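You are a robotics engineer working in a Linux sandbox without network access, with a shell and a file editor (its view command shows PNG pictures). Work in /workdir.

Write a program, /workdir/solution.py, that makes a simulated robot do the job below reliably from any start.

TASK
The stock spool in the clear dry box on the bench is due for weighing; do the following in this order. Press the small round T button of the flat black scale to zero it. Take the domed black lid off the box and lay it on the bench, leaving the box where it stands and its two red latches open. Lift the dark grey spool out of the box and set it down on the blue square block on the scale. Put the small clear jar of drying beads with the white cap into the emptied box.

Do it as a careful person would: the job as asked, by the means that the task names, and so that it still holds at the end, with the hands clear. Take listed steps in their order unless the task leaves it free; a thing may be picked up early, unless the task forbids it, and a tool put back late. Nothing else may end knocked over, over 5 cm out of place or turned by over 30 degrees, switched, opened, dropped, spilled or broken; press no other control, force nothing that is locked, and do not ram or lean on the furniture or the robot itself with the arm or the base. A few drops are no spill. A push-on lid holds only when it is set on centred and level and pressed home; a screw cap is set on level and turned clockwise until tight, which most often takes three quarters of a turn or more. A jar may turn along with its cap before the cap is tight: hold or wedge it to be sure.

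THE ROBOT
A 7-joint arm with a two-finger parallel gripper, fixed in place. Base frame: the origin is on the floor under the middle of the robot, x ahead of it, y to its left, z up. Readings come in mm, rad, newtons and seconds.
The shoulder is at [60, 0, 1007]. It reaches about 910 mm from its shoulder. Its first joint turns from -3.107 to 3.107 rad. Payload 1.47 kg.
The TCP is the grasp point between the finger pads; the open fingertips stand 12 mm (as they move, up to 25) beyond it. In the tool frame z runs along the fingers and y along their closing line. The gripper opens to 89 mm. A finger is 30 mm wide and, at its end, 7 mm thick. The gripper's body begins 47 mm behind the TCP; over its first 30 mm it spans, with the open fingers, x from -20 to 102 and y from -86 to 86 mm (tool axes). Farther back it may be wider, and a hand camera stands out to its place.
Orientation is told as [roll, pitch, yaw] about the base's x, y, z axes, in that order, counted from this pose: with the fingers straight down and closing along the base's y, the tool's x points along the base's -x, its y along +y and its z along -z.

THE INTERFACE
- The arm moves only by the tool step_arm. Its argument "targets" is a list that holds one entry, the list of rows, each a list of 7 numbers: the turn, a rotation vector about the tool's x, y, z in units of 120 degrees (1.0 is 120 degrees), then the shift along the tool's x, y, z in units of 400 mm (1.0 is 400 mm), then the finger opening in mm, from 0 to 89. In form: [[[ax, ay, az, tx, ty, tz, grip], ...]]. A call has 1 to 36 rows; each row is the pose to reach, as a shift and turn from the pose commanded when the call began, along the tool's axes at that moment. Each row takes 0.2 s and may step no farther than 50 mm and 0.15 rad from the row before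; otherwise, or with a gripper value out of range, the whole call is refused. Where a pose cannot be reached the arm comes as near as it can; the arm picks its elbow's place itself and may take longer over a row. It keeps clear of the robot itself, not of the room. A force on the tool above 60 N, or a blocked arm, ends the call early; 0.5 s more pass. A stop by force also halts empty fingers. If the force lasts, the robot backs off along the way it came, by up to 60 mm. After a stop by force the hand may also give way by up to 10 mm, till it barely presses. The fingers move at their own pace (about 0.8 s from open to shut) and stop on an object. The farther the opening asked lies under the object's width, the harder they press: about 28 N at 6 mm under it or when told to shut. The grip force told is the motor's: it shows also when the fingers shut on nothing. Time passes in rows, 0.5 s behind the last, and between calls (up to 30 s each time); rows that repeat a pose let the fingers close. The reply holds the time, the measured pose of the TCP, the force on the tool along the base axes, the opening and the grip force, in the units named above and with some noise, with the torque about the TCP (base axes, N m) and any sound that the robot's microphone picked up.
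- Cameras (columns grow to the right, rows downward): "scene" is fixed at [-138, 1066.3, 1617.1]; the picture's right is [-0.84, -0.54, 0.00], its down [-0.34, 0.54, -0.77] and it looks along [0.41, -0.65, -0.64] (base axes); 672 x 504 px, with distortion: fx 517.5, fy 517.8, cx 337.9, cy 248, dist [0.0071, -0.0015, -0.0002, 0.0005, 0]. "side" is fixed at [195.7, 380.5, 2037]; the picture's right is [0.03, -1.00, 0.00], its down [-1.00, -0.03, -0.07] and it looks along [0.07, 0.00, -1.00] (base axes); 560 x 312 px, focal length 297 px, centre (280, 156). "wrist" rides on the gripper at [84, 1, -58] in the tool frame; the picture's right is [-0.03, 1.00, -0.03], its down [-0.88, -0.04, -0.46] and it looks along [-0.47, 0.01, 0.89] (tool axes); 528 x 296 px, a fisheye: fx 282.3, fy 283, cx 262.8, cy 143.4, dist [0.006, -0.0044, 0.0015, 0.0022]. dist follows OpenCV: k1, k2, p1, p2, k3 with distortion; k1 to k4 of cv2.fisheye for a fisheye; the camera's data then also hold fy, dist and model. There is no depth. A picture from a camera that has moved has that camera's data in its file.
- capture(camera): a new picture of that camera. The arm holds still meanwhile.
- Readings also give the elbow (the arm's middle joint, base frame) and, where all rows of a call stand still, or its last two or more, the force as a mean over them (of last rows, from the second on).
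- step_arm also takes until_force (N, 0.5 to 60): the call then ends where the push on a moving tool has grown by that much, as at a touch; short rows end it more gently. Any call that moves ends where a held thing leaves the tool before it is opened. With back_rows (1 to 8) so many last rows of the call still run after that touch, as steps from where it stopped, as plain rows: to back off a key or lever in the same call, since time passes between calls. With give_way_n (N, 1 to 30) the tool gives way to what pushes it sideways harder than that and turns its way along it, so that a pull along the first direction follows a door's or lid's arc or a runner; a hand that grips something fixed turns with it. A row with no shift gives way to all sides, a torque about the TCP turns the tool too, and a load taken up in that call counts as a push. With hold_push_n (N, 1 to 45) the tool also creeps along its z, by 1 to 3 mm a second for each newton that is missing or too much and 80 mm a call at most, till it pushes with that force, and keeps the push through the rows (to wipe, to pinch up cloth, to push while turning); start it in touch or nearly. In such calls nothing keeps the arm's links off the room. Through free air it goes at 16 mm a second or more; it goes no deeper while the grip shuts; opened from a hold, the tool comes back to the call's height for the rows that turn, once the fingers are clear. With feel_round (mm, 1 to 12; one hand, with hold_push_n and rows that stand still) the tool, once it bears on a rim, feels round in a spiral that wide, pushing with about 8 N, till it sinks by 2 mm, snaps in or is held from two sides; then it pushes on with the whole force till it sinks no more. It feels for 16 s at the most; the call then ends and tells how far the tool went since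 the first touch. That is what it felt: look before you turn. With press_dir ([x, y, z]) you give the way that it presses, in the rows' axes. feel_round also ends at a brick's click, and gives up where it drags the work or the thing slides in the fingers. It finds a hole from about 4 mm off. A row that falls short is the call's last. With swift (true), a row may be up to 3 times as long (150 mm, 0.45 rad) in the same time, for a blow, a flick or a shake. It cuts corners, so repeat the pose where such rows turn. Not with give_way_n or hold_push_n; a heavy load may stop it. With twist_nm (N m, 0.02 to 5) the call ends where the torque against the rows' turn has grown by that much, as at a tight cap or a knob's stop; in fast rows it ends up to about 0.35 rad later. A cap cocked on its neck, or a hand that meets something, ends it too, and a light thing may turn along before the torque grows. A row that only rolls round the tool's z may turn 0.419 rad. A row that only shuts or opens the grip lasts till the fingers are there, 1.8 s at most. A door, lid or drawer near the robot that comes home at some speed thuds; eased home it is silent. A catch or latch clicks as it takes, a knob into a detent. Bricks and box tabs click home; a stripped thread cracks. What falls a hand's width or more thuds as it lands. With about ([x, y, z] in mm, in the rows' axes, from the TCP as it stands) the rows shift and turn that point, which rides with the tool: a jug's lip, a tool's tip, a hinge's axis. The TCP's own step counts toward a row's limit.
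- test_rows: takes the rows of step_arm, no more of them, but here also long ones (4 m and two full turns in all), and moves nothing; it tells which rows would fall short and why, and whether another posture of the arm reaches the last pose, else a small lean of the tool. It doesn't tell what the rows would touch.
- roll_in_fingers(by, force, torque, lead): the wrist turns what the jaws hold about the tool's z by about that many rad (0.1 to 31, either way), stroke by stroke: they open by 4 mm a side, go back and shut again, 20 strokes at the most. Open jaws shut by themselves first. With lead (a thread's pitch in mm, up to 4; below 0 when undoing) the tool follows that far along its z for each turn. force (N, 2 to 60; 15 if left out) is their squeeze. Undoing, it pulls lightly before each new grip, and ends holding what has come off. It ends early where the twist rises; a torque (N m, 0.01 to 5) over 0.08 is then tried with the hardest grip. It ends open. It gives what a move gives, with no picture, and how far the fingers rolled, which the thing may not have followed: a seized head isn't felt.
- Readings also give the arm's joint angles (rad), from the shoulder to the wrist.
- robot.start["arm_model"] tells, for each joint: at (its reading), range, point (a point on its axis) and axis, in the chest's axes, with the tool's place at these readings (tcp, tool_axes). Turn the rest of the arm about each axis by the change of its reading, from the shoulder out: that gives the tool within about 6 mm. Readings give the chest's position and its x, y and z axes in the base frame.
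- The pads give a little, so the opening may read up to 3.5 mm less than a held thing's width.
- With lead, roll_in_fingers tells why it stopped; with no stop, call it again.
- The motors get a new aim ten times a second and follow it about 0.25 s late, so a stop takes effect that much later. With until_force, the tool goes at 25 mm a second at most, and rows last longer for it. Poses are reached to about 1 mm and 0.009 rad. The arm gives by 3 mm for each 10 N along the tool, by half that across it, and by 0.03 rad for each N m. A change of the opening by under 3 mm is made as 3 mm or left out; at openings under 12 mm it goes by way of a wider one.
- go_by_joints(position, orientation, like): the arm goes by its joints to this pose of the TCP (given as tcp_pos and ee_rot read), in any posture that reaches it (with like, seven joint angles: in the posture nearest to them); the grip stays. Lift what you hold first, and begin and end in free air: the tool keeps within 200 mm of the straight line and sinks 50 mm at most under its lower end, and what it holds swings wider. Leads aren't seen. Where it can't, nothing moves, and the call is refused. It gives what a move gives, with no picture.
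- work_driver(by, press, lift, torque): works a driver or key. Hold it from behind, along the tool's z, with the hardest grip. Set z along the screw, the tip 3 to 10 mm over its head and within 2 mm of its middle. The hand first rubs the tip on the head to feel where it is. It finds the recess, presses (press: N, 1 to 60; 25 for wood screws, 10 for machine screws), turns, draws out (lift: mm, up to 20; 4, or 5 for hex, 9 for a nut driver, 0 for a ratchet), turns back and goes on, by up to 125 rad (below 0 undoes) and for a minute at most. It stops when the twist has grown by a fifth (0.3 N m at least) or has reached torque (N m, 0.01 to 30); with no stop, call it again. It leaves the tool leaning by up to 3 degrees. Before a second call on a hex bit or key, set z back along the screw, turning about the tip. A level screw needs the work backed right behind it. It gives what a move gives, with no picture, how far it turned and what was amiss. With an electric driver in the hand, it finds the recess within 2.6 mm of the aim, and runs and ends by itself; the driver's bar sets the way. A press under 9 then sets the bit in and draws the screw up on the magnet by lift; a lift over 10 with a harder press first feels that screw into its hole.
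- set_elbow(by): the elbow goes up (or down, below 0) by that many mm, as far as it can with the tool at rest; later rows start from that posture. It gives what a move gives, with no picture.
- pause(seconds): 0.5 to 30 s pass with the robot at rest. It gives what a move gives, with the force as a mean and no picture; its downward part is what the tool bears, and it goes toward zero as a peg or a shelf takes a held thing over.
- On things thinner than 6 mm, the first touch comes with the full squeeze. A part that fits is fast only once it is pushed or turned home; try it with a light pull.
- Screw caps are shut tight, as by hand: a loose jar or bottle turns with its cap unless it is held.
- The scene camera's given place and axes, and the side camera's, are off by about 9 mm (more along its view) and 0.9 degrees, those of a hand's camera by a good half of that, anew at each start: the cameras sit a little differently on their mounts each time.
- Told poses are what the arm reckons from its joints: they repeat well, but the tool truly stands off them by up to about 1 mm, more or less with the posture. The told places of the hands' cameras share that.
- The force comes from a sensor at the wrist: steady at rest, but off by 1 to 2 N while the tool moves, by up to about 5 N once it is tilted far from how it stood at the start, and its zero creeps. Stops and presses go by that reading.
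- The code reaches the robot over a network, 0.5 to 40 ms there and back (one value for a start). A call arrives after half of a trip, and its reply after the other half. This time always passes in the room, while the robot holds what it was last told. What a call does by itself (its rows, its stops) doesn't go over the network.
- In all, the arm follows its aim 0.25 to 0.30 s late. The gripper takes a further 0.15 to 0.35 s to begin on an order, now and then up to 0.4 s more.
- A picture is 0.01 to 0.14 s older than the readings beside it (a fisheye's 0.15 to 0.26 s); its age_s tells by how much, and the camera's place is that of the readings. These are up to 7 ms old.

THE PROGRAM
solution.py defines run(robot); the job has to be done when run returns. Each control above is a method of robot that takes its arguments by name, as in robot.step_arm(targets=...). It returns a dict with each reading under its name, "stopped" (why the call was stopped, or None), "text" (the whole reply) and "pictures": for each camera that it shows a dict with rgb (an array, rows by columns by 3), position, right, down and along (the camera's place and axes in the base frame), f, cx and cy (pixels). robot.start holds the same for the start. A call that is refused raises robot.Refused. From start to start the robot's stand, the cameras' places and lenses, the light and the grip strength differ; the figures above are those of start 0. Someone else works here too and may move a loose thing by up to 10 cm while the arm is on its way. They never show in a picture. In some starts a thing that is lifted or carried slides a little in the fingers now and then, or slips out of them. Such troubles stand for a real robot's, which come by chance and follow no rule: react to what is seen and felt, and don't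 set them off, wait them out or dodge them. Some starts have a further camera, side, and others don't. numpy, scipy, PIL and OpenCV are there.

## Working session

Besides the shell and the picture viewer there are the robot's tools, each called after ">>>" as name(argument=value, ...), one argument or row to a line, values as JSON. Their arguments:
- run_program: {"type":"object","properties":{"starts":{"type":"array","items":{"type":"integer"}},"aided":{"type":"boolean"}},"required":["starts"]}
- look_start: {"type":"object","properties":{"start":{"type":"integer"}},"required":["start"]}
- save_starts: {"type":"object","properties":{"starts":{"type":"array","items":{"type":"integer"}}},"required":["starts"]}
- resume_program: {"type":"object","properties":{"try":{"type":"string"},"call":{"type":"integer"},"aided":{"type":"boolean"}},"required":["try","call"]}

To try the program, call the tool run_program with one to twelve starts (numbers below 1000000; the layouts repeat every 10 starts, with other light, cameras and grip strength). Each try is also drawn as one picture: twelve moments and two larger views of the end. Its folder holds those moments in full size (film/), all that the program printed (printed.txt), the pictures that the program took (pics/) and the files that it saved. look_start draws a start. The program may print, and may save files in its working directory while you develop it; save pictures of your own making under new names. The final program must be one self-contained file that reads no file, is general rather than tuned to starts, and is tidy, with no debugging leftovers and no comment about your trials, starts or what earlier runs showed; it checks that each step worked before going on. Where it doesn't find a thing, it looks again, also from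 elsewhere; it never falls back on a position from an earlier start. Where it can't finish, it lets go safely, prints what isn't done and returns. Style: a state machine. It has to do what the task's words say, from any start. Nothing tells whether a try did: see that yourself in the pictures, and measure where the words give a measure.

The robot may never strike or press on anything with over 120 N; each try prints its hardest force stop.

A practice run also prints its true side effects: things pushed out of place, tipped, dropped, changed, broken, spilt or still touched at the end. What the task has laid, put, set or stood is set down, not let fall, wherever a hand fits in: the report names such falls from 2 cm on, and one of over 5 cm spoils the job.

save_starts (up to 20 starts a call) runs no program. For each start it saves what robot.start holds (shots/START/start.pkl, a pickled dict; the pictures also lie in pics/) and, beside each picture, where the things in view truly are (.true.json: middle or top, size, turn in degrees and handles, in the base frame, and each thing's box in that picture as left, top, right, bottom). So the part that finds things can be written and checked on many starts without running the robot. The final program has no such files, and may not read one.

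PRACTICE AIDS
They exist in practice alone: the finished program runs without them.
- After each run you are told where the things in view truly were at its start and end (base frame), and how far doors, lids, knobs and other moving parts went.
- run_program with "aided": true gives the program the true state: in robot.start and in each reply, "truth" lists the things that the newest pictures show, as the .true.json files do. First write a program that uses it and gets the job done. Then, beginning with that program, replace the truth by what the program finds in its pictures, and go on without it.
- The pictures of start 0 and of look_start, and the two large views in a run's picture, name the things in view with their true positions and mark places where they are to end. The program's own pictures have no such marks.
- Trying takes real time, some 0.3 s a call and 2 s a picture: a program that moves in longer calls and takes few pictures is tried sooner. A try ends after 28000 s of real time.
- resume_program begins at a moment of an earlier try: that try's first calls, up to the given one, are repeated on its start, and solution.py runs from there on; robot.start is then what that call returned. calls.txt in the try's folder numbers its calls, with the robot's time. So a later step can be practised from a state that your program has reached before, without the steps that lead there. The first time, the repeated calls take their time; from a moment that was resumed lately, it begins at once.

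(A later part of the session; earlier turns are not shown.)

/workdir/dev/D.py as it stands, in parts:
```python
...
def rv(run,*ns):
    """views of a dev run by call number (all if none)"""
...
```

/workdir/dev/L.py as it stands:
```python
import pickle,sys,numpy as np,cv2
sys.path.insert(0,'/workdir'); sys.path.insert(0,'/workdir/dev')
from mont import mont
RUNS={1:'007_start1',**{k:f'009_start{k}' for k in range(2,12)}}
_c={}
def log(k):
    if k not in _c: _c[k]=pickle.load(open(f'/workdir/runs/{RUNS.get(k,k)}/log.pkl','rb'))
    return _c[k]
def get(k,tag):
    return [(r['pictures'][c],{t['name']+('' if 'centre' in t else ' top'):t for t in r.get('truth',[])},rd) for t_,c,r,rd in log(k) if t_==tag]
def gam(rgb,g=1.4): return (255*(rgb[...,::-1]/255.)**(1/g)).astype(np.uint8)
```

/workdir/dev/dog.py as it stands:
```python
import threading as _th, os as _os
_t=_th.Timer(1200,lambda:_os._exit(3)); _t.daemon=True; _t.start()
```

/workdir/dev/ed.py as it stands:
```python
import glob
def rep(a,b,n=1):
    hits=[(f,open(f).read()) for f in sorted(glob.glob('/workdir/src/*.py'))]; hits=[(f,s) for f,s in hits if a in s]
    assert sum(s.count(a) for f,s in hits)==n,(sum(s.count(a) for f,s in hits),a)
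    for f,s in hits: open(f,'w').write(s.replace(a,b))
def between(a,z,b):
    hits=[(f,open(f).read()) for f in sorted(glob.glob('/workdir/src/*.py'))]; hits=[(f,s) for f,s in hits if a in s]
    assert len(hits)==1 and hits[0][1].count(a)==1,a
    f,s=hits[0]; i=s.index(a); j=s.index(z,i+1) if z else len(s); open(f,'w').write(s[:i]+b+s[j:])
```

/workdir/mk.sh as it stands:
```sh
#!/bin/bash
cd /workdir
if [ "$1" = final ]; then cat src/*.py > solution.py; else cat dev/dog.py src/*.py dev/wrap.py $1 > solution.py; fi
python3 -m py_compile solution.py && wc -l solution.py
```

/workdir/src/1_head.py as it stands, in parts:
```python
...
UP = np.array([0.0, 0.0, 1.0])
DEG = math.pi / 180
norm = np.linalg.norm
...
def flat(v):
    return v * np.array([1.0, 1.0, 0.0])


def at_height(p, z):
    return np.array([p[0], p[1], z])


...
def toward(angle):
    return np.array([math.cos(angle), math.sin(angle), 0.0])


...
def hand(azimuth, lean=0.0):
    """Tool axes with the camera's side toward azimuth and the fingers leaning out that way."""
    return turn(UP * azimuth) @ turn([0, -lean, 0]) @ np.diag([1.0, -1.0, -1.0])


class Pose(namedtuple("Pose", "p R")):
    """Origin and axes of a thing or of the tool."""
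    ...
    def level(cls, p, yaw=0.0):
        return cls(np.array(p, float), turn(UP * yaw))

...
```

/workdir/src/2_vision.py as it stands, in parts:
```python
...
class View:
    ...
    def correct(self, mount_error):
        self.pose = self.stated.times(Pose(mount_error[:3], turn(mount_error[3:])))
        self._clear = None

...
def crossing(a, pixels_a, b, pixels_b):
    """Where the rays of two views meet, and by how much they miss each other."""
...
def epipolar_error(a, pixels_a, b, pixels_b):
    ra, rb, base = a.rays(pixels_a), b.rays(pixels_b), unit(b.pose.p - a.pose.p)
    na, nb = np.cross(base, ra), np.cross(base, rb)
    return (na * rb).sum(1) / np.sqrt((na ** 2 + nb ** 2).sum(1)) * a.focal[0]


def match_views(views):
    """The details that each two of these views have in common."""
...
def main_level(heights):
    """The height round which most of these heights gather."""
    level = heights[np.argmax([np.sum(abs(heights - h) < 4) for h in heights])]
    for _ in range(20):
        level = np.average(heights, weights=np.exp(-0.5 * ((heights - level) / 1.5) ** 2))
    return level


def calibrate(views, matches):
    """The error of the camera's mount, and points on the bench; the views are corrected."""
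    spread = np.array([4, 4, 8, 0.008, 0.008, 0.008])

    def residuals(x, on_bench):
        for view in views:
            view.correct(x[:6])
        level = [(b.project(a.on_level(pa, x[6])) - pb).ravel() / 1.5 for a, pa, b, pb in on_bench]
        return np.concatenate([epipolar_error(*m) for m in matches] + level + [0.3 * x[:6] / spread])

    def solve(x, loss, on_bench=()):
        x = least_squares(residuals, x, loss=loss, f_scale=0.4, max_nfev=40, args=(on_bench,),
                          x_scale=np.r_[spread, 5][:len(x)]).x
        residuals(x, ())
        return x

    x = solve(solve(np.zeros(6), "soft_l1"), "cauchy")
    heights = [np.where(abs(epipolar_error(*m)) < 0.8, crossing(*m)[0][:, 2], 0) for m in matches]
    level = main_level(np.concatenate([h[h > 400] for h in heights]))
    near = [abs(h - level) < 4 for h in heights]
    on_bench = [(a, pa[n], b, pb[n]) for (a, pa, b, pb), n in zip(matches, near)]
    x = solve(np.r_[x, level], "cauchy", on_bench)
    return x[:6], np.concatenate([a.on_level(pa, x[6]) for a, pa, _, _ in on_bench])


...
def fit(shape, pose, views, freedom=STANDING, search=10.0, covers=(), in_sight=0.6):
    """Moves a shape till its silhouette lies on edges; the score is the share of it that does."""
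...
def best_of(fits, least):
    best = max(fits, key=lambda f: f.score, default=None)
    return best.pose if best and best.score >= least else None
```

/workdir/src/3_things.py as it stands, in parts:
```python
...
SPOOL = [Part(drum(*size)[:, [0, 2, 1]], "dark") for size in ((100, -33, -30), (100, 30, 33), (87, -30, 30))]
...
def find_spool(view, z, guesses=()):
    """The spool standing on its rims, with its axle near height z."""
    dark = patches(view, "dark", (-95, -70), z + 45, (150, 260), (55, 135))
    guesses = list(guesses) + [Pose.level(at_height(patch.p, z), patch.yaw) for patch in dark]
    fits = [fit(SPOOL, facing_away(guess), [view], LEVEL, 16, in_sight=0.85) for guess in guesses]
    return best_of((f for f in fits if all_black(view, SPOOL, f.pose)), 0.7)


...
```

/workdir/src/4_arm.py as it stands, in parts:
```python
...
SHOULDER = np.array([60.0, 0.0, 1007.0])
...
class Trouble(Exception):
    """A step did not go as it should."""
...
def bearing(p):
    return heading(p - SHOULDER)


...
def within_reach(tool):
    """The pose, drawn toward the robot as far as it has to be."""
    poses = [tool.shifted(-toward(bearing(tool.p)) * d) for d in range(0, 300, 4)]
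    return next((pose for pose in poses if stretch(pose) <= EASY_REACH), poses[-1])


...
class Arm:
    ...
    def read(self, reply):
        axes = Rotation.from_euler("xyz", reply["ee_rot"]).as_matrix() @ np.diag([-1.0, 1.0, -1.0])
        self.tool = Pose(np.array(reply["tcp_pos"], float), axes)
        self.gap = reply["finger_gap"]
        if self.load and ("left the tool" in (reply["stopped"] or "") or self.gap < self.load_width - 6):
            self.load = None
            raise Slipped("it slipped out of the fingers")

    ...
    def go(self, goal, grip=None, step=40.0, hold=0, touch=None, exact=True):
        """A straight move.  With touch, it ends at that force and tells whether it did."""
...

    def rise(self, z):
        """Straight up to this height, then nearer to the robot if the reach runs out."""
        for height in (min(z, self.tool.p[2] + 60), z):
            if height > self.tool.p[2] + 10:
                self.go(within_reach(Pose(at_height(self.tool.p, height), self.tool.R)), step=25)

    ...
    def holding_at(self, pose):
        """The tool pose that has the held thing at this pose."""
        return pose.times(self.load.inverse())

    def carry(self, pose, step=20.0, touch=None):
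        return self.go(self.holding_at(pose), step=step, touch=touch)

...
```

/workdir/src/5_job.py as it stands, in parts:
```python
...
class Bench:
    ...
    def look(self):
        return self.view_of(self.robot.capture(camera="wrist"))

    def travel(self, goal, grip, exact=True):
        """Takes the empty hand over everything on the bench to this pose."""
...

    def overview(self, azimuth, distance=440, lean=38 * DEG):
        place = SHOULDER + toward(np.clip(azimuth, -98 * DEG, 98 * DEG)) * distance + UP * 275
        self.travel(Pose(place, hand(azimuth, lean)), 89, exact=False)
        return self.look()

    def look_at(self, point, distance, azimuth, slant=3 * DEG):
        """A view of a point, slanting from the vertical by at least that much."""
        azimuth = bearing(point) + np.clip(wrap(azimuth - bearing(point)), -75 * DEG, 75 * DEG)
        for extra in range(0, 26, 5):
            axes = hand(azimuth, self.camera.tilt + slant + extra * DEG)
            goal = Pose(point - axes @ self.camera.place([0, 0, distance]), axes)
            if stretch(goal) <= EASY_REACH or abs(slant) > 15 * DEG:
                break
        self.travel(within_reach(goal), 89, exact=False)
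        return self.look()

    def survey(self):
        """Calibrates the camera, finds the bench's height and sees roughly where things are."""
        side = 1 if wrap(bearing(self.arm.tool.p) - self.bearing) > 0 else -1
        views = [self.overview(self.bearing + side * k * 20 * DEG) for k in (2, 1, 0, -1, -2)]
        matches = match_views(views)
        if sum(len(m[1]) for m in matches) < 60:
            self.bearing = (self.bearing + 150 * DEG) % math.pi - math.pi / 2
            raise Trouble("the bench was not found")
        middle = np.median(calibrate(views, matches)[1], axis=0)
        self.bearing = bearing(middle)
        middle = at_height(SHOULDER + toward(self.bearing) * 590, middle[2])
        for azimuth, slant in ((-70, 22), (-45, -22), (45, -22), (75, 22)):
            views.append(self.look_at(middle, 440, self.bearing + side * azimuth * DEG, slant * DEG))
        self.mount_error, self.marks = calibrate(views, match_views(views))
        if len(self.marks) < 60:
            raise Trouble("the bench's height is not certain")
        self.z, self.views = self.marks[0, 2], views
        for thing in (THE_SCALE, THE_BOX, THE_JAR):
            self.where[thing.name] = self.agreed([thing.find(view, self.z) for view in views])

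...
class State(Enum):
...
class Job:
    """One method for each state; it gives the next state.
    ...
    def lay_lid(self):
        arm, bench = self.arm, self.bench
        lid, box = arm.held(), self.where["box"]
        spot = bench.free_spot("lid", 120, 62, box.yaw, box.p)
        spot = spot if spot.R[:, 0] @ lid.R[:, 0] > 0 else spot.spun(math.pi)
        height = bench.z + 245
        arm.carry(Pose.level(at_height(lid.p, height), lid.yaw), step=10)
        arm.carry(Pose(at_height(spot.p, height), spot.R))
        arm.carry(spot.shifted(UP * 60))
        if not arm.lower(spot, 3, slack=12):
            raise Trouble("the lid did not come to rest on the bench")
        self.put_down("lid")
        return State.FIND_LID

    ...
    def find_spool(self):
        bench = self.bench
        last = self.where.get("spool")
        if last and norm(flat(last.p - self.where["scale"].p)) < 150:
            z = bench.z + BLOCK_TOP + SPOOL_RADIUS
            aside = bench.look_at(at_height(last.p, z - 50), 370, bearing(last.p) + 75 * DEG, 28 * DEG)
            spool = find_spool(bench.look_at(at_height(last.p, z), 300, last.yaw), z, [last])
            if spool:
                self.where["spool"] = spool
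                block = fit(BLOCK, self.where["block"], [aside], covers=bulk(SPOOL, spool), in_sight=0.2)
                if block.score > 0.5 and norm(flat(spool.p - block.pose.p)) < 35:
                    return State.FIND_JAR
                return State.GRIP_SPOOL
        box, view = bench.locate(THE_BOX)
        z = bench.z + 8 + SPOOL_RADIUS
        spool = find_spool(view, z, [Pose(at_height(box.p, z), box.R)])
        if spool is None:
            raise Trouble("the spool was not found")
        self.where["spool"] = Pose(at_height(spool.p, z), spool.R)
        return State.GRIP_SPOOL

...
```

View /workdir/v/m.png

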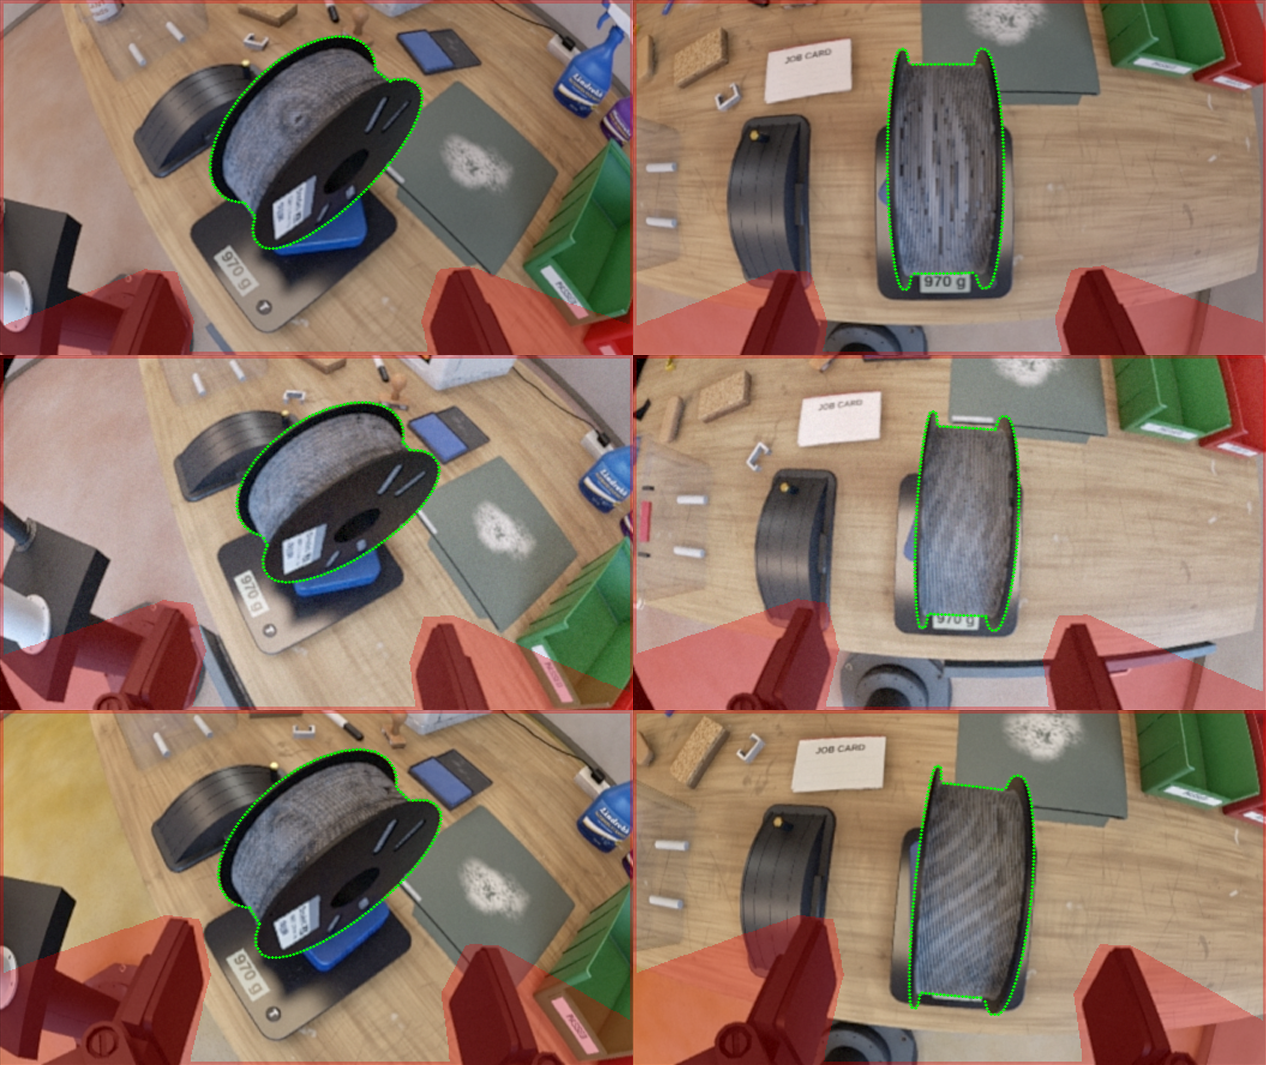

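```bash
cd /workdir && cat > /tmp/e.py <<'E'
import sys; sys.path.insert(0,'dev')
from ed import *
# A
rep('''def calibrate(views, matches):''','''def rough_bench(matches):
    """Points on the bench, as far as the camera tells them before it is calibrated."""
    points = np.concatenate([np.empty((0, 3))] + [crossing(*m)[0][abs(epipolar_error(*m)) < 3] for m in matches])
    points = points[(norm(flat(points), axis=1) > 380) & (points[:, 2] > 400)]
    return points[abs(points[:, 2] - main_level(points[:, 2])) < 15] if len(points) else points


def calibrate(views, matches):''')
between('''        matches = match_views(views)
        if sum(len(m[1])''','''        self.bearing = bearing(middle)''','''        points = rough_bench(match_views(views))
        if len(points) < 30:
            self.bearing = (self.bearing + 150 * DEG) % math.pi - math.pi / 2
            raise Trouble("the bench was not found")
        middle = np.median(points, axis=0)
''')
rep('''        if len(self.marks) < 60:
''','''        if len(self.marks) < 60 or abs(self.marks[0, 2] - middle[2]) > 50:
            self.mount_error = np.zeros(6)
''')
# B
rep('''        self.gap = reply["finger_gap"]
''','''        self.gap, self.joints, self.reply = reply["finger_gap"], reply["joint angles"], reply
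''')
rep('''    def rise(self, z):''','''    def unwind(self):
        """Brings the elbow back into the upright plane through shoulder and hand."""
        like = [bearing(self.tool.p), -0.5, 0.0, 1.9, 0.0, 1.1, 0.0]
        self.read(self.robot.go_by_joints(position=self.reply["tcp_pos"], orientation=self.reply["ee_rot"], like=like))

    def rise(self, z):''')
rep('''self.tool.R)), step=25)''','''self.tool.R)), step=25, exact=False)''')
rep('''        azimuth = bearing(point) + np.clip(''','''        if self.z is not None and abs(self.arm.joints[2]) > 0.9:
            self.stand_back(bearing(point))
            self.arm.unwind()
        azimuth = bearing(point) + np.clip(''')
between('''    def overview(self''','''    def look_at''','''    def stand_back(self, azimuth, distance=440, lean=38 * DEG):
        place = SHOULDER + toward(np.clip(azimuth, -98 * DEG, 98 * DEG)) * distance + UP * 275
        self.travel(Pose(place, hand(azimuth, lean)), 89, exact=False)

    def overview(self, *stand):
        self.stand_back(*stand)
        return self.look()

''')
# C
rep('''        arm.carry(Pose(at_height(spot.p, height), spot.R))
''','''        arm.go(within_reach(arm.holding_at(Pose(at_height(spot.p, height), spot.R))), step=20)
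''')
rep('''        arm.carry(Pose.level(at_height(lid.p, height), lid.yaw), step=10)
''','''        arm.go(within_reach(arm.holding_at(Pose.level(at_height(lid.p, height), lid.yaw))), step=10)
''')
# E
rep('''            spool = find_spool(bench.look_at(at_height(last.p, z), 300, last.yaw), z, [last])
''','''            views = [aside, bench.look_at(at_height(last.p, z), 300, last.yaw)]
            spool = best_of([fit(SPOOL, Pose.level(at_height(last.p, z), last.yaw), views, search=16, in_sight=0.85)], 0.48)
''')
E
python3 /tmp/e.py && ./mk.sh && cat > dev/t3.py <<'E'
import sys; sys.path.insert(0,'dev')
from D import *
for k in range(12):
    vs=rv(f'015_start{k}','survey')[:5]; z=vs[0].z
    for v in vs: v.correct(np.zeros(6))
    p=rough_bench(match_views(vs)); m=np.median(p,0); print(k,len(p),round(m[2]-z),round(bearing(m)/DEG),end=' | ')
E
python3 dev/t3.py
```

```text
1207 solution.py
0 680 5 34 | 1 490 -5 36 | 2 865 -4 35 | 3 1053 -3 28 | 4 288 -14 37 | 5 666 -3 41 | 6 323 6 37 | 7 277 -1 54 | 8 1127 -9 41 | 9 1035 -1 35 | 10 694 -21 52 | 11 1001 -10 36 | 
```

```bash
cd /workdir && cat > dev/after.py <<'E'

# ---- dev: after a slip, photograph the result and end
_at=Job.after_trouble
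def _after(self,state):
    if any(x.startswith('TROUBLE') and 'Slipped' in x for x in _OUT):
        _S[0]='aftermath'; b=self.bench; p=at_height(self.arm.tool.p,b.z+40); self.arm.rise(b.z+320)
        b.look_at(p,430,bearing(p)); b.look_at(p,430,bearing(p)+70*DEG,25*DEG); b.look_at(p,430,bearing(p)-70*DEG,25*DEG)
        return State.DONE
    return _at(self,state)
Job.after_trouble=_after
E
./mk.sh dev/after.py
```

```text
1217 solution.py
```

>>> run_program(
  starts=[12,13,14,15,16,17,18,19,20,21,22,23],
  aided=true,
)

```text
start 12: the program ran to its end; ended at 200 s after 127 calls; force stops 0; side effects: none; picture: runs/016_start12/film.png
truly, at the start (base frame, mm): kitchen scale tare button middle [589.0, 100.0, 874.0], slid to -0.0 (shut 0.0, open 2.0); rear dry box middle [319.0, 562.0, 942.0], turned -48.0 degrees; filament spool middle [319.0, 562.0, 962.0], turned 42.0 degrees; weighing riser top [643.0, 222.0, 902.0], turned 15.0 degrees; desiccant jar middle [115.0, 716.0, 919.0], turned -48.0 degrees; rear dry box top [319.0, 562.0, 865.0], turned -48.0 degrees; rear dry box lid middle [319.0, 562.0, 1058.0], turned -48.0 degrees; rear dry box right latch middle [372.0, 503.0, 1035.0], turned to 60.0 degrees (shut 0.0, open 60.0); rear dry box left latch middle [266.0, 622.0, 1035.0], turned to 60.0 degrees (shut 0.0, open 60.0); jar lid middle [115.0, 716.0, 979.0], turned -48.0 degrees
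truly, at the end (base frame, mm): kitchen scale tare button middle [589.0, 100.0, 874.0], slid to -0.0 (shut 0.0, open 2.0); rear dry box middle [320.0, 562.0, 942.0], turned -48.0 degrees; filament spool middle [649.0, 228.0, 1003.0], turned -138.0 degrees; weighing riser top [643.0, 222.0, 902.0], turned 15.0 degrees; desiccant jar middle [320.0, 562.0, 930.0], turned -2.0 degrees; rear dry box left latch middle [267.0, 621.0, 1035.0], turned to 60.0 degrees (shut 0.0, open 60.0); rear dry box right latch middle [373.0, 503.0, 1035.0], turned to 60.0 degrees (shut 0.0, open 60.0); jar lid middle [319.0, 561.0, 990.0], turned -2.0 degrees; rear dry box lid middle [467.0, 381.0, 883.0], turned -49.0 degrees; nail brush middle [359.0, 770.0, 872.0], turned -43.0 degrees; printed clip middle [521.0, 606.0, 863.0], turned 163.0 degrees; sanding block middle [494.0, 685.0, 870.0], turned 2.0 degrees; sponge middle [277.0, 846.0, 871.0]
truly, parts that move: kitchen scale tare button slides from 0 (shut) to 2 (open) mm: -0 at the start, -0 to 0.7 on the way, -0 at the end; rear dry box right latch turns from 0 (shut) to 60 (open) degrees: 60 at the start, 60 to 60 on the way, 60 at the end; rear dry box left latch turns from 0 (shut) to 60 (open) degrees: 60 at the start, 60 to 60 on the way, 60 at the end; tool drawer slides from 0 (shut) to 380 (open) mm: 0 at the start, 0 to 0 on the way, 0 at the end; spares drawer slides from 0 (shut) to 380 (open) mm: 0 at the start, 0 to 0 on the way, 0 at the end; dryer heat dial turns from -50 (shut) to 50 (open) degrees: -50 at the start, -50 to -50 on the way, -50 at the end
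smooth

start 13: the program ran to its end; ended at 195 s after 124 calls; force stops 0; side effects: none; picture: runs/016_start13/film.png
truly, at the start (base frame, mm): kitchen scale tare button middle [598.0, 102.0, 866.0], slid to -0.0 (shut 0.0, open 2.0); rear dry box middle [303.0, 549.0, 934.0], turned -45.0 degrees; filament spool middle [303.0, 549.0, 954.0], turned 45.0 degrees; weighing riser top [642.0, 231.0, 894.0], turned 98.0 degrees; desiccant jar middle [92.0, 691.0, 911.0], turned -45.0 degrees; rear dry box top [303.0, 549.0, 857.0], turned -45.0 degrees; rear dry box right latch middle [359.0, 493.0, 1026.0], turned to 60.0 degrees (shut 0.0, open 60.0); rear dry box lid middle [303.0, 549.0, 1050.0], turned -45.0 degrees
truly, at the end (base frame, mm): kitchen scale tare button middle [598.0, 102.0, 866.0], slid to -0.0 (shut 0.0, open 2.0); rear dry box middle [304.0, 550.0, 934.0], turned -45.0 degrees; filament spool middle [639.0, 227.0, 995.0], turned 45.0 degrees; weighing riser top [642.0, 230.0, 894.0], turned 98.0 degrees; desiccant jar middle [301.0, 544.0, 918.0], turned 3.0 degrees; rear dry box left latch middle [248.0, 606.0, 1026.0], turned to 60.0 degrees (shut 0.0, open 60.0); rear dry box right latch middle [360.0, 494.0, 1026.0], turned to 60.0 degrees (shut 0.0, open 60.0); jar lid middle [296.0, 539.0, 977.0], turned 3.0 degrees; rear dry box lid middle [460.0, 376.0, 875.0], turned -45.0 degrees; printed clip middle [512.0, 547.0, 855.0], turned -18.0 degrees; sanding block middle [512.0, 653.0, 862.0], turned -29.0 degrees; sponge middle [247.0, 824.0, 863.0]; nail brush middle [420.0, 794.0, 864.0], turned -114.0 degrees
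truly, parts that move: kitchen scale tare button slides from 0 (shut) to 2 (open) mm: -0 at the start, -0 to 1.5 on the way, -0 at the end; rear dry box right latch turns from 0 (shut) to 60 (open) degrees: 60 at the start, 60 to 60 on the way, 60 at the end; rear dry box left latch turns from 0 (shut) to 60 (open) degrees: 60 at the start, 60 to 60 on the way, 60 at the end; tool drawer slides from 0 (shut) to 380 (open) mm: 0 at the start, 0 to 0 on the way, 0 at the end; spares drawer slides from 0 (shut) to 380 (open) mm: 65.1 at the start, 65.1 to 65.1 on the way, 65.1 at the end; dryer heat dial turns from -50 (shut) to 50 (open) degrees: -50 at the start, -50 to -50 on the way, -50 at the end
smooth

start 14: the program ran to its end; ended at 207 s after 127 calls; force stops 0; side effects: none; picture: runs/016_start14/film.png
truly, at the start (base frame, mm): kitchen scale tare button middle [581.0, 161.0, 860.0], slid to -0.0 (shut 0.0, open 2.0); rear dry box middle [302.0, 619.0, 928.0], turned -47.0 degrees; filament spool middle [302.0, 619.0, 949.0], turned 43.0 degrees; weighing riser top [628.0, 286.0, 889.0], turned 112.0 degrees; desiccant jar middle [96.0, 768.0, 905.0], turned -47.0 degrees; rear dry box top [302.0, 619.0, 851.0], turned -47.0 degrees
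truly, at the end (base frame, mm): kitchen scale tare button middle [581.0, 161.0, 860.0], slid to -0.0 (shut 0.0, open 2.0); rear dry box middle [302.0, 619.0, 928.0], turned -47.0 degrees; filament spool middle [625.0, 281.0, 989.0], turned 43.0 degrees; weighing riser top [628.0, 286.0, 889.0], turned 112.0 degrees; desiccant jar middle [303.0, 619.0, 917.0], turned -2.0 degrees; rear dry box right latch middle [356.0, 561.0, 1021.0], turned to 60.0 degrees (shut 0.0, open 60.0); rear dry box left latch middle [248.0, 677.0, 1021.0], turned to 60.0 degrees (shut 0.0, open 60.0); jar lid middle [303.0, 619.0, 977.0], turned -2.0 degrees; rear dry box lid middle [439.0, 427.0, 870.0], turned -47.0 degrees; printed clip middle [487.0, 588.0, 849.0], turned -171.0 degrees; nail brush middle [381.0, 827.0, 858.0], turned -139.0 degrees; sanding block middle [498.0, 744.0, 856.0], turned -34.0 degrees
truly, parts that move: kitchen scale tare button slides from 0 (shut) to 2 (open) mm: -0 at the start, -0 to 0.6 on the way, -0 at the end; rear dry box left latch turns from 0 (shut) to 60 (open) degrees: 60 at the start, 60 to 60 on the way, 60 at the end; rear dry box right latch turns from 0 (shut) to 60 (open) degrees: 60 at the start, 60 to 60 on the way, 60 at the end; tool drawer slides from 0 (shut) to 380 (open) mm: 67 at the start, 67 to 67 on the way, 67 at the end; spares drawer slides from 0 (shut) to 380 (open) mm: 0 at the start, 0 to 0 on the way, 0 at the end; dryer heat dial turns from -50 (shut) to 50 (open) degrees: -50 at the start, -50 to -50 on the way, -50 at the end
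smooth

start 15: the program ran to its end; ended at 100 s after 73 calls; force stops 0; side effects: none; picture: runs/016_start15/film.png
truly, at the start (base frame, mm): kitchen scale tare button middle [629.0, 50.0, 864.0], slid to -0.0 (shut 0.0, open 2.0); rear dry box middle [365.0, 516.0, 932.0], turned -49.0 degrees; filament spool middle [365.0, 516.0, 953.0], turned 41.0 degrees; weighing riser top [679.0, 181.0, 893.0], turned -48.0 degrees; desiccant jar middle [164.0, 672.0, 909.0], turned -49.0 degrees; rear dry box right latch middle [417.0, 456.0, 1025.0], turned to 60.0 degrees (shut 0.0, open 60.0)
truly, at the end (base frame, mm): kitchen scale tare button middle [629.0, 50.0, 864.0], slid to -0.0 (shut 0.0, open 2.0); rear dry box middle [365.0, 516.0, 932.0], turned -49.0 degrees; filament spool middle [365.0, 516.0, 953.0], turned -139.0 degrees; weighing riser top [679.0, 181.0, 893.0], turned -48.0 degrees; desiccant jar middle [164.0, 672.0, 909.0], turned -49.0 degrees; rear dry box left latch middle [313.0, 576.0, 1025.0], turned to 60.0 degrees (shut 0.0, open 60.0); rear dry box lid middle [368.0, 526.0, 1048.0], turned -49.0 degrees; jar lid middle [164.0, 672.0, 969.0], turned -49.0 degrees; rear dry box right latch middle [417.0, 456.0, 1025.0], turned to 60.0 degrees (shut 0.0, open 60.0); sponge middle [324.0, 794.0, 862.0]; nail brush middle [433.0, 778.0, 862.0], turned -85.0 degrees; sanding block middle [530.0, 632.0, 860.0], turned 13.0 degrees
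truly, parts that move: kitchen scale tare button slides from 0 (shut) to 2 (open) mm: -0 at the start, -0 to 1.6 on the way, -0 at the end; rear dry box right latch turns from 0 (shut) to 60 (open) degrees: 60 at the start, 60 to 60 on the way, 60 at the end; rear dry box left latch turns from 0 (shut) to 60 (open) degrees: 60 at the start, 60 to 60 on the way, 60 at the end; tool drawer slides from 0 (shut) to 380 (open) mm: 0 at the start, 0 to 0 on the way, 0 at the end; spares drawer slides from 0 (shut) to 380 (open) mm: 0 at the start, 0 to 0 on the way, 0 at the end; dryer heat dial turns from -50 (shut) to 50 (open) degrees: -50 at the start, -50 to -50 on the way, -50 at the end
TROUBLE lay_lid Slipped('it slipped out of the fingers')

start 16: the program ran to its end; ended at 206 s after 129 calls; force stops 0; side effects: none; picture: runs/016_start16/film.png
truly, at the start (base frame, mm): kitchen scale tare button middle [640.0, 185.0, 874.0], slid to -0.0 (shut 0.0, open 2.0); rear dry box middle [318.0, 613.0, 942.0], turned -42.0 degrees; filament spool middle [318.0, 613.0, 963.0], turned 49.0 degrees; weighing riser top [683.0, 307.0, 903.0], turned 90.0 degrees; desiccant jar middle [98.0, 742.0, 919.0], turned -42.0 degrees; rear dry box top [318.0, 613.0, 865.0], turned -42.0 degrees; rear dry box right latch middle [377.0, 560.0, 1035.0], turned to 60.0 degrees (shut 0.0, open 60.0); rear dry box lid middle [318.0, 613.0, 1058.0], turned -42.0 degrees
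truly, at the end (base frame, mm): kitchen scale tare button middle [640.0, 185.0, 874.0], slid to -0.0 (shut 0.0, open 2.0); rear dry box middle [317.0, 612.0, 942.0], turned -42.0 degrees; filament spool middle [681.0, 301.0, 1003.0], turned 48.0 degrees; weighing riser top [684.0, 307.0, 903.0], turned 90.0 degrees; desiccant jar middle [322.0, 616.0, 926.0], turned 9.0 degrees; rear dry box top [317.0, 612.0, 865.0], turned -42.0 degrees; rear dry box right latch middle [377.0, 559.0, 1035.0], turned to 60.0 degrees (shut 0.0, open 60.0); rear dry box left latch middle [258.0, 665.0, 1035.0], turned to 60.0 degrees (shut 0.0, open 60.0); jar lid middle [326.0, 622.0, 986.0], turned 9.0 degrees; rear dry box lid middle [487.0, 449.0, 884.0], turned -41.0 degrees; printed clip middle [515.0, 665.0, 863.0], turned -17.0 degrees; sanding block middle [466.0, 749.0, 870.0], turned 20.0 degrees; nail brush middle [411.0, 822.0, 872.0], turned -137.0 degrees
truly, parts that move: kitchen scale tare button slides from 0 (shut) to 2 (open) mm: -0 at the start, -0 to 1.3 on the way, -0 at the end; rear dry box right latch turns from 0 (shut) to 60 (open) degrees: 60 at the start, 60 to 60 on the way, 60 at the end; rear dry box left latch turns from 0 (shut) to 60 (open) degrees: 60 at the start, 60 to 60 on the way, 60 at the end; tool drawer slides from 0 (shut) to 380 (open) mm: 0 at the start, 0 to 0 on the way, 0 at the end; spares drawer slides from 0 (shut) to 380 (open) mm: 0 at the start, 0 to 0 on the way, 0 at the end; dryer heat dial turns from -50 (shut) to 50 (open) degrees: -50 at the start, -50 to -50 on the way, -50 at the end
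smooth

start 17: the program ran to its end; ended at 207 s after 132 calls; force stops 0; side effects: none; picture: runs/016_start17/film.png
truly, at the start (base frame, mm): kitchen scale tare button middle [635.0, 170.0, 875.0], slid to -0.0 (shut 0.0, open 2.0); rear dry box middle [305.0, 592.0, 943.0], turned -41.0 degrees; filament spool middle [305.0, 592.0, 963.0], turned 50.0 degrees; weighing riser top [652.0, 300.0, 903.0], turned -144.0 degrees; desiccant jar middle [83.0, 717.0, 920.0], turned -41.0 degrees; rear dry box right latch middle [366.0, 540.0, 1036.0], turned to 60.0 degrees (shut 0.0, open 60.0); rear dry box lid middle [305.0, 592.0, 1059.0], turned -41.0 degrees; rear dry box left latch middle [245.0, 644.0, 1036.0], turned to 60.0 degrees (shut 0.0, open 60.0)
truly, at the end (base frame, mm): kitchen scale tare button middle [635.0, 170.0, 875.0], slid to -0.0 (shut 0.0, open 2.0); rear dry box middle [306.0, 592.0, 943.0], turned -41.0 degrees; filament spool middle [651.0, 297.0, 1004.0], turned 50.0 degrees; weighing riser top [653.0, 299.0, 903.0], turned -144.0 degrees; desiccant jar middle [307.0, 591.0, 931.0], turned 10.0 degrees; rear dry box right latch middle [366.0, 540.0, 1036.0], turned to 60.0 degrees (shut 0.0, open 60.0); rear dry box left latch middle [246.0, 644.0, 1036.0], turned to 60.0 degrees (shut 0.0, open 60.0); jar lid middle [306.0, 592.0, 991.0], turned 10.0 degrees; rear dry box lid middle [474.0, 435.0, 884.0], turned -45.0 degrees; nail brush middle [345.0, 789.0, 873.0], turned -128.0 degrees; sanding block middle [480.0, 702.0, 871.0], turned 55.0 degrees; printed clip middle [545.0, 615.0, 864.0], turned 126.0 degrees
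truly, parts that move: kitchen scale tare button slides from 0 (shut) to 2 (open) mm: -0 at the start, -0 to 0.9 on the way, -0 at the end; rear dry box right latch turns from 0 (shut) to 60 (open) degrees: 60 at the start, 60 to 60 on the way, 60 at the end; rear dry box left latch turns from 0 (shut) to 60 (open) degrees: 60 at the start, 60 to 60 on the way, 60 at the end; tool drawer slides from 0 (shut) to 380 (open) mm: 0 at the start, 0 to 0 on the way, 0 at the end; spares drawer slides from 0 (shut) to 380 (open) mm: 0 at the start, 0 to 0 on the way, 0 at the end; dryer heat dial turns from -50 (shut) to 50 (open) degrees: -50 at the start, -50 to -50 on the way, -50 at the end
smooth

start 18: the program ran to its end; ended at 235 s after 157 calls; force stops 0; side effects: none; picture: runs/016_start18/film.png
truly, at the start (base frame, mm): kitchen scale tare button middle [546.0, 225.0, 879.0], slid to -0.0 (shut 0.0, open 2.0); rear dry box middle [208.0, 640.0, 946.0], turned -39.0 degrees; filament spool middle [208.0, 640.0, 967.0], turned 51.0 degrees; weighing riser top [563.0, 347.0, 907.0], turned -94.0 degrees; desiccant jar middle [-17.0, 761.0, 923.0], turned -39.0 degrees
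truly, at the end (base frame, mm): kitchen scale tare button middle [546.0, 225.0, 879.0], slid to -0.0 (shut 0.0, open 2.0); rear dry box middle [208.0, 640.0, 946.0], turned -39.0 degrees; filament spool middle [561.0, 341.0, 1007.0], turned 51.0 degrees; weighing riser top [563.0, 347.0, 907.0], turned -94.0 degrees; desiccant jar middle [209.0, 639.0, 935.0], turned 6.0 degrees; rear dry box top [208.0, 640.0, 869.0], turned -39.0 degrees; rear dry box left latch middle [147.0, 691.0, 1039.0], turned to 60.0 degrees (shut 0.0, open 60.0); rear dry box right latch middle [270.0, 590.0, 1039.0], turned to 60.0 degrees (shut 0.0, open 60.0); jar lid middle [208.0, 638.0, 995.0], turned 6.0 degrees; rear dry box lid middle [383.0, 485.0, 888.0], turned -40.0 degrees; printed clip middle [407.0, 697.0, 867.0], turned 169.0 degrees; sanding block middle [348.0, 803.0, 874.0], turned 25.0 degrees; nail brush middle [266.0, 913.0, 876.0], turned -125.0 degrees; sponge middle [147.0, 939.0, 876.0]
truly, parts that move: kitchen scale tare button slides from 0 (shut) to 2 (open) mm: -0 at the start, -0 to -0 on the way, -0 at the end; rear dry box left latch turns from 0 (shut) to 60 (open) degrees: 60 at the start, 60 to 60 on the way, 60 at the end; rear dry box right latch turns from 0 (shut) to 60 (open) degrees: 60 at the start, 60 to 60 on the way, 60 at the end; tool drawer slides from 0 (shut) to 380 (open) mm: 43.9 at the start, 43.9 to 43.9 on the way, 43.9 at the end; dryer heat dial turns from -50 (shut) to 50 (open) degrees: -50 at the start, -50 to -50 on the way, -50 at the end
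smooth

start 19: the program ran to its end; ended at 201 s after 126 calls; force stops 0; side effects: none; picture: runs/016_start19/film.png
truly, at the start (base frame, mm): kitchen scale tare button middle [591.0, 130.0, 867.0], slid to -0.0 (shut 0.0, open 2.0); rear dry box middle [330.0, 598.0, 935.0], turned -49.0 degrees; filament spool middle [330.0, 598.0, 956.0], turned 41.0 degrees; weighing riser top [642.0, 254.0, 895.0], turned -91.0 degrees; desiccant jar middle [129.0, 755.0, 912.0], turned -49.0 degrees; rear dry box top [330.0, 598.0, 858.0], turned -49.0 degrees; rear dry box right latch middle [382.0, 538.0, 1028.0], turned to 60.0 degrees (shut 0.0, open 60.0); rear dry box lid middle [330.0, 598.0, 1051.0], turned -49.0 degrees
truly, at the end (base frame, mm): kitchen scale tare button middle [591.0, 130.0, 867.0], slid to -0.0 (shut 0.0, open 2.0); rear dry box middle [332.0, 597.0, 935.0], turned -49.0 degrees; filament spool middle [636.0, 251.0, 996.0], turned 41.0 degrees; weighing riser top [643.0, 254.0, 895.0], turned -91.0 degrees; desiccant jar middle [327.0, 593.0, 919.0], turned -3.0 degrees; rear dry box right latch middle [384.0, 537.0, 1028.0], turned to 60.0 degrees (shut 0.0, open 60.0); rear dry box left latch middle [280.0, 657.0, 1028.0], turned to 60.0 degrees (shut 0.0, open 60.0); jar lid middle [321.0, 589.0, 978.0], turned -3.0 degrees; rear dry box lid middle [474.0, 411.0, 876.0], turned -49.0 degrees; printed clip middle [521.0, 574.0, 856.0], turned 180.0 degrees; sanding block middle [519.0, 678.0, 863.0], turned -18.0 degrees; nail brush middle [456.0, 805.0, 865.0], turned -143.0 degrees
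truly, parts that move: kitchen scale tare button slides from 0 (shut) to 2 (open) mm: -0 at the start, -0 to 0.9 on the way, -0 at the end; rear dry box right latch turns from 0 (shut) to 60 (open) degrees: 60 at the start, 60 to 60 on the way, 60 at the end; rear dry box left latch turns from 0 (shut) to 60 (open) degrees: 60 at the start, 60 to 60 on the way, 60 at the end; tool drawer slides from 0 (shut) to 380 (open) mm: 41.1 at the start, 41.1 to 41.1 on the way, 41.1 at the end; spares drawer slides from 0 (shut) to 380 (open) mm: 0 at the start, 0 to 0 on the way, 0 at the end; dryer heat dial turns from -50 (shut) to 50 (open) degrees: -50 at the start, -50 to -50 on the way, -50 at the end
smooth

start 20: the program ran to its end; ended at 206 s after 133 calls; force stops 0; side effects: none; picture: runs/016_start20/film.png
truly, at the start (base frame, mm): kitchen scale tare button middle [568.0, 154.0, 872.0], slid to -0.0 (shut 0.0, open 2.0); rear dry box middle [242.0, 579.0, 940.0], turned -41.0 degrees; filament spool middle [242.0, 579.0, 961.0], turned 49.0 degrees; weighing riser top [599.0, 290.0, 901.0], turned -63.0 degrees; desiccant jar middle [21.0, 705.0, 917.0], turned -41.0 degrees; rear dry box right latch middle [302.0, 527.0, 1033.0], turned to 60.0 degrees (shut 0.0, open 60.0); rear dry box lid middle [242.0, 579.0, 1056.0], turned -41.0 degrees; rear dry box left latch middle [182.0, 631.0, 1033.0], turned to 60.0 degrees (shut 0.0, open 60.0)
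truly, at the end (base frame, mm): kitchen scale tare button middle [568.0, 154.0, 872.0], slid to -0.0 (shut 0.0, open 2.0); rear dry box middle [241.0, 578.0, 940.0], turned -41.0 degrees; filament spool middle [604.0, 293.0, 1001.0], turned -132.0 degrees; weighing riser top [599.0, 290.0, 901.0], turned -63.0 degrees; desiccant jar middle [237.0, 573.0, 924.0], turned 4.0 degrees; rear dry box left latch middle [182.0, 630.0, 1033.0], turned to 60.0 degrees (shut 0.0, open 60.0); rear dry box right latch middle [301.0, 526.0, 1033.0], turned to 60.0 degrees (shut 0.0, open 60.0); jar lid middle [232.0, 569.0, 984.0], turned 5.0 degrees; rear dry box lid middle [410.0, 420.0, 882.0], turned -44.0 degrees; sanding block middle [406.0, 721.0, 868.0], turned -22.0 degrees; nail brush middle [306.0, 824.0, 870.0], turned -105.0 degrees; printed clip middle [491.0, 616.0, 861.0], turned 153.0 degrees; sponge middle [164.0, 856.0, 869.0]
truly, parts that move: kitchen scale tare button slides from 0 (shut) to 2 (open) mm: -0 at the start, -0 to -0 on the way, -0 at the end; rear dry box right latch turns from 0 (shut) to 60 (open) degrees: 60 at the start, 60 to 60 on the way, 60 at the end; rear dry box left latch turns from 0 (shut) to 60 (open) degrees: 60 at the start, 60 to 60 on the way, 60 at the end; tool drawer slides from 0 (shut) to 380 (open) mm: 36.1 at the start, 36.1 to 36.1 on the way, 36.1 at the end; spares drawer slides from 0 (shut) to 380 (open) mm: 0 at the start, 0 to 0 on the way, 0 at the end; dryer heat dial turns from -50 (shut) to 50 (open) degrees: -50 at the start, -50 to -50 on the way, -50 at the end; dryer start key slides from 0 (shut) to 2 (open) mm: -0 at the start, -0 to -0 on the way, -0 at the end; printer nine start key slides from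 0 (shut) to 2 (open) mm: -0 at the start, -0 to -0 on the way, -0 at the end
TROUBLE find_lid Trouble('the lid was not found')

start 21: the program ran to its end; ended at 196 s after 127 calls; force stops 0; side effects: none; picture: runs/016_start21/film.png
truly, at the start (base frame, mm): kitchen scale tare button middle [545.0, 60.0, 867.0], slid to -0.0 (shut 0.0, open 2.0); rear dry box middle [304.0, 538.0, 935.0], turned -52.0 degrees; filament spool middle [304.0, 538.0, 956.0], turned 39.0 degrees; weighing riser top [604.0, 148.0, 896.0], turned -42.0 degrees; desiccant jar middle [110.0, 703.0, 912.0], turned -52.0 degrees; rear dry box top [304.0, 538.0, 858.0], turned -52.0 degrees; rear dry box left latch middle [255.0, 600.0, 1028.0], turned to 60.0 degrees (shut 0.0, open 60.0); rear dry box lid middle [304.0, 538.0, 1051.0], turned -52.0 degrees; jar lid middle [110.0, 703.0, 972.0], turned -52.0 degrees; rear dry box right latch middle [353.0, 475.0, 1028.0], turned to 60.0 degrees (shut 0.0, open 60.0)
truly, at the end (base frame, mm): kitchen scale tare button middle [545.0, 60.0, 867.0], slid to -0.0 (shut 0.0, open 2.0); rear dry box middle [304.0, 538.0, 935.0], turned -52.0 degrees; filament spool middle [599.0, 144.0, 996.0], turned 38.0 degrees; weighing riser top [604.0, 147.0, 896.0], turned -42.0 degrees; desiccant jar middle [309.0, 541.0, 919.0], turned -10.0 degrees; rear dry box right latch middle [353.0, 475.0, 1028.0], turned to 60.0 degrees (shut 0.0, open 60.0); rear dry box left latch middle [255.0, 600.0, 1028.0], turned to 60.0 degrees (shut 0.0, open 60.0); jar lid middle [314.0, 547.0, 979.0], turned -10.0 degrees; rear dry box lid middle [441.0, 348.0, 877.0], turned -52.0 degrees; printed clip middle [509.0, 526.0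, 856.0], turned 111.0 degrees; sanding block middle [520.0, 639.0, 863.0], turned -14.0 degrees; nail brush middle [441.0, 767.0, 865.0], turned -75.0 degrees; sponge middle [313.0, 817.0, 864.0]
truly, parts that move: kitchen scale tare button slides from 0 (shut) to 2 (open) mm: -0 at the start, -0 to 1.2 on the way, -0 at the end; rear dry box left latch turns from 0 (shut) to 60 (open) degrees: 60 at the start, 60 to 60 on the way, 60 at the end; rear dry box right latch turns from 0 (shut) to 60 (open) degrees: 60 at the start, 60 to 60 on the way, 60 at the end; tool drawer slides from 0 (shut) to 380 (open) mm: 27.5 at the start, 27.5 to 27.5 on the way, 27.5 at the end; spares drawer slides from 0 (shut) to 380 (open) mm: 0 at the start, 0 to 0 on the way, 0 at the end; dryer heat dial turns from -50 (shut) to 50 (open) degrees: -50 at the start, -50 to -50 on the way, -50 at the end; printer nine start key slides from 0 (shut) to 2 (open) mm: -0 at the start, -0 to -0 on the way, -0 at the end
smooth

start 22: the program ran to its end; ended at 206 s after 131 calls; force stops 0; side effects: none; picture: runs/016_start22/film.png
truly, at the start (base frame, mm): kitchen scale tare button middle [589.0, 100.0, 874.0], slid to -0.0 (shut 0.0, open 2.0); rear dry box middle [319.0, 562.0, 942.0], turned -48.0 degrees; filament spool middle [319.0, 562.0, 962.0], turned 42.0 degrees; weighing riser top [643.0, 222.0, 902.0], turned 15.0 degrees; desiccant jar middle [115.0, 716.0, 919.0], turned -48.0 degrees
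truly, at the end (base frame, mm): kitchen scale tare button middle [589.0, 100.0, 874.0], slid to -0.0 (shut 0.0, open 2.0); rear dry box middle [319.0, 562.0, 942.0], turned -48.0 degrees; filament spool middle [640.0, 219.0, 1003.0], turned 42.0 degrees; weighing riser top [643.0, 222.0, 902.0], turned 15.0 degrees; desiccant jar middle [315.0, 557.0, 926.0], turned -1.0 degrees; rear dry box right latch middle [372.0, 503.0, 1035.0], turned to 60.0 degrees (shut 0.0, open 60.0); rear dry box left latch middle [266.0, 621.0, 1035.0], turned to 60.0 degrees (shut 0.0, open 60.0); jar lid middle [310.0, 553.0, 985.0], turned -1.0 degrees; rear dry box lid middle [467.0, 382.0, 883.0], turned -49.0 degrees; nail brush middle [359.0, 770.0, 872.0], turned -43.0 degrees; printed clip middle [521.0, 606.0, 863.0], turned 163.0 degrees; sanding block middle [494.0, 685.0, 870.0], turned 2.0 degrees; sponge middle [277.0, 846.0, 871.0]
truly, parts that move: kitchen scale tare button slides from 0 (shut) to 2 (open) mm: -0 at the start, -0 to 0.7 on the way, -0 at the end; rear dry box right latch turns from 0 (shut) to 60 (open) degrees: 60 at the start, 60 to 60 on the way, 60 at the end; rear dry box left latch turns from 0 (shut) to 60 (open) degrees: 60 at the start, 60 to 60 on the way, 60 at the end; tool drawer slides from 0 (shut) to 380 (open) mm: 0 at the start, 0 to 0 on the way, 0 at the end; spares drawer slides from 0 (shut) to 380 (open) mm: 0 at the start, 0 to 0 on the way, 0 at the end; dryer heat dial turns from -50 (shut) to 50 (open) degrees: -50 at the start, -50 to -50 on the way, -50 at the end
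smooth

start 23: the program ran to its end; ended at 204 s after 128 calls; force stops 0; side effects: none; picture: runs/016_start23/film.png
truly, at the start (base frame, mm): kitchen scale tare button middle [598.0, 102.0, 866.0], slid to -0.0 (shut 0.0, open 2.0); rear dry box middle [303.0, 549.0, 934.0], turned -45.0 degrees; filament spool middle [303.0, 549.0, 954.0], turned 45.0 degrees; weighing riser top [642.0, 231.0, 894.0], turned 98.0 degrees; desiccant jar middle [92.0, 691.0, 911.0], turned -45.0 degrees; rear dry box top [303.0, 549.0, 857.0], turned -45.0 degrees
truly, at the end (base frame, mm): kitchen scale tare button middle [598.0, 102.0, 866.0], slid to -0.0 (shut 0.0, open 2.0); rear dry box middle [304.0, 549.0, 934.0], turned -45.0 degrees; filament spool middle [647.0, 236.0, 995.0], turned -136.0 degrees; weighing riser top [643.0, 231.0, 894.0], turned 98.0 degrees; desiccant jar middle [304.0, 548.0, 922.0], turned 2.0 degrees; rear dry box right latch middle [359.0, 493.0, 1026.0], turned to 60.0 degrees (shut 0.0, open 60.0); rear dry box left latch middle [248.0, 605.0, 1026.0], turned to 60.0 degrees (shut 0.0, open 60.0); jar lid middle [304.0, 548.0, 982.0], turned 2.0 degrees; rear dry box lid middle [463.0, 375.0, 875.0], turned -49.0 degrees; printed clip middle [512.0, 547.0, 855.0], turned -18.0 degrees; sanding block middle [512.0, 653.0, 862.0], turned -29.0 degrees; nail brush middle [420.0, 794.0, 864.0], turned -114.0 degrees; sponge middle [247.0, 824.0, 863.0]
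truly, parts that move: kitchen scale tare button slides from 0 (shut) to 2 (open) mm: -0 at the start, -0 to -0 on the way, -0 at the end; rear dry box right latch turns from 0 (shut) to 60 (open) degrees: 60 at the start, 60 to 60 on the way, 60 at the end; rear dry box left latch turns from 0 (shut) to 60 (open) degrees: 60 at the start, 60 to 60 on the way, 60 at the end; tool drawer slides from 0 (shut) to 380 (open) mm: 0 at the start, 0 to 0 on the way, 0 at the end; spares drawer slides from 0 (shut) to 380 (open) mm: 65.1 at the start, 65.1 to 65.1 on the way, 65.1 at the end; dryer heat dial turns from -50 (shut) to 50 (open) degrees: -50 at the start, -50 to -50 on the way, -50 at the end
smooth
```

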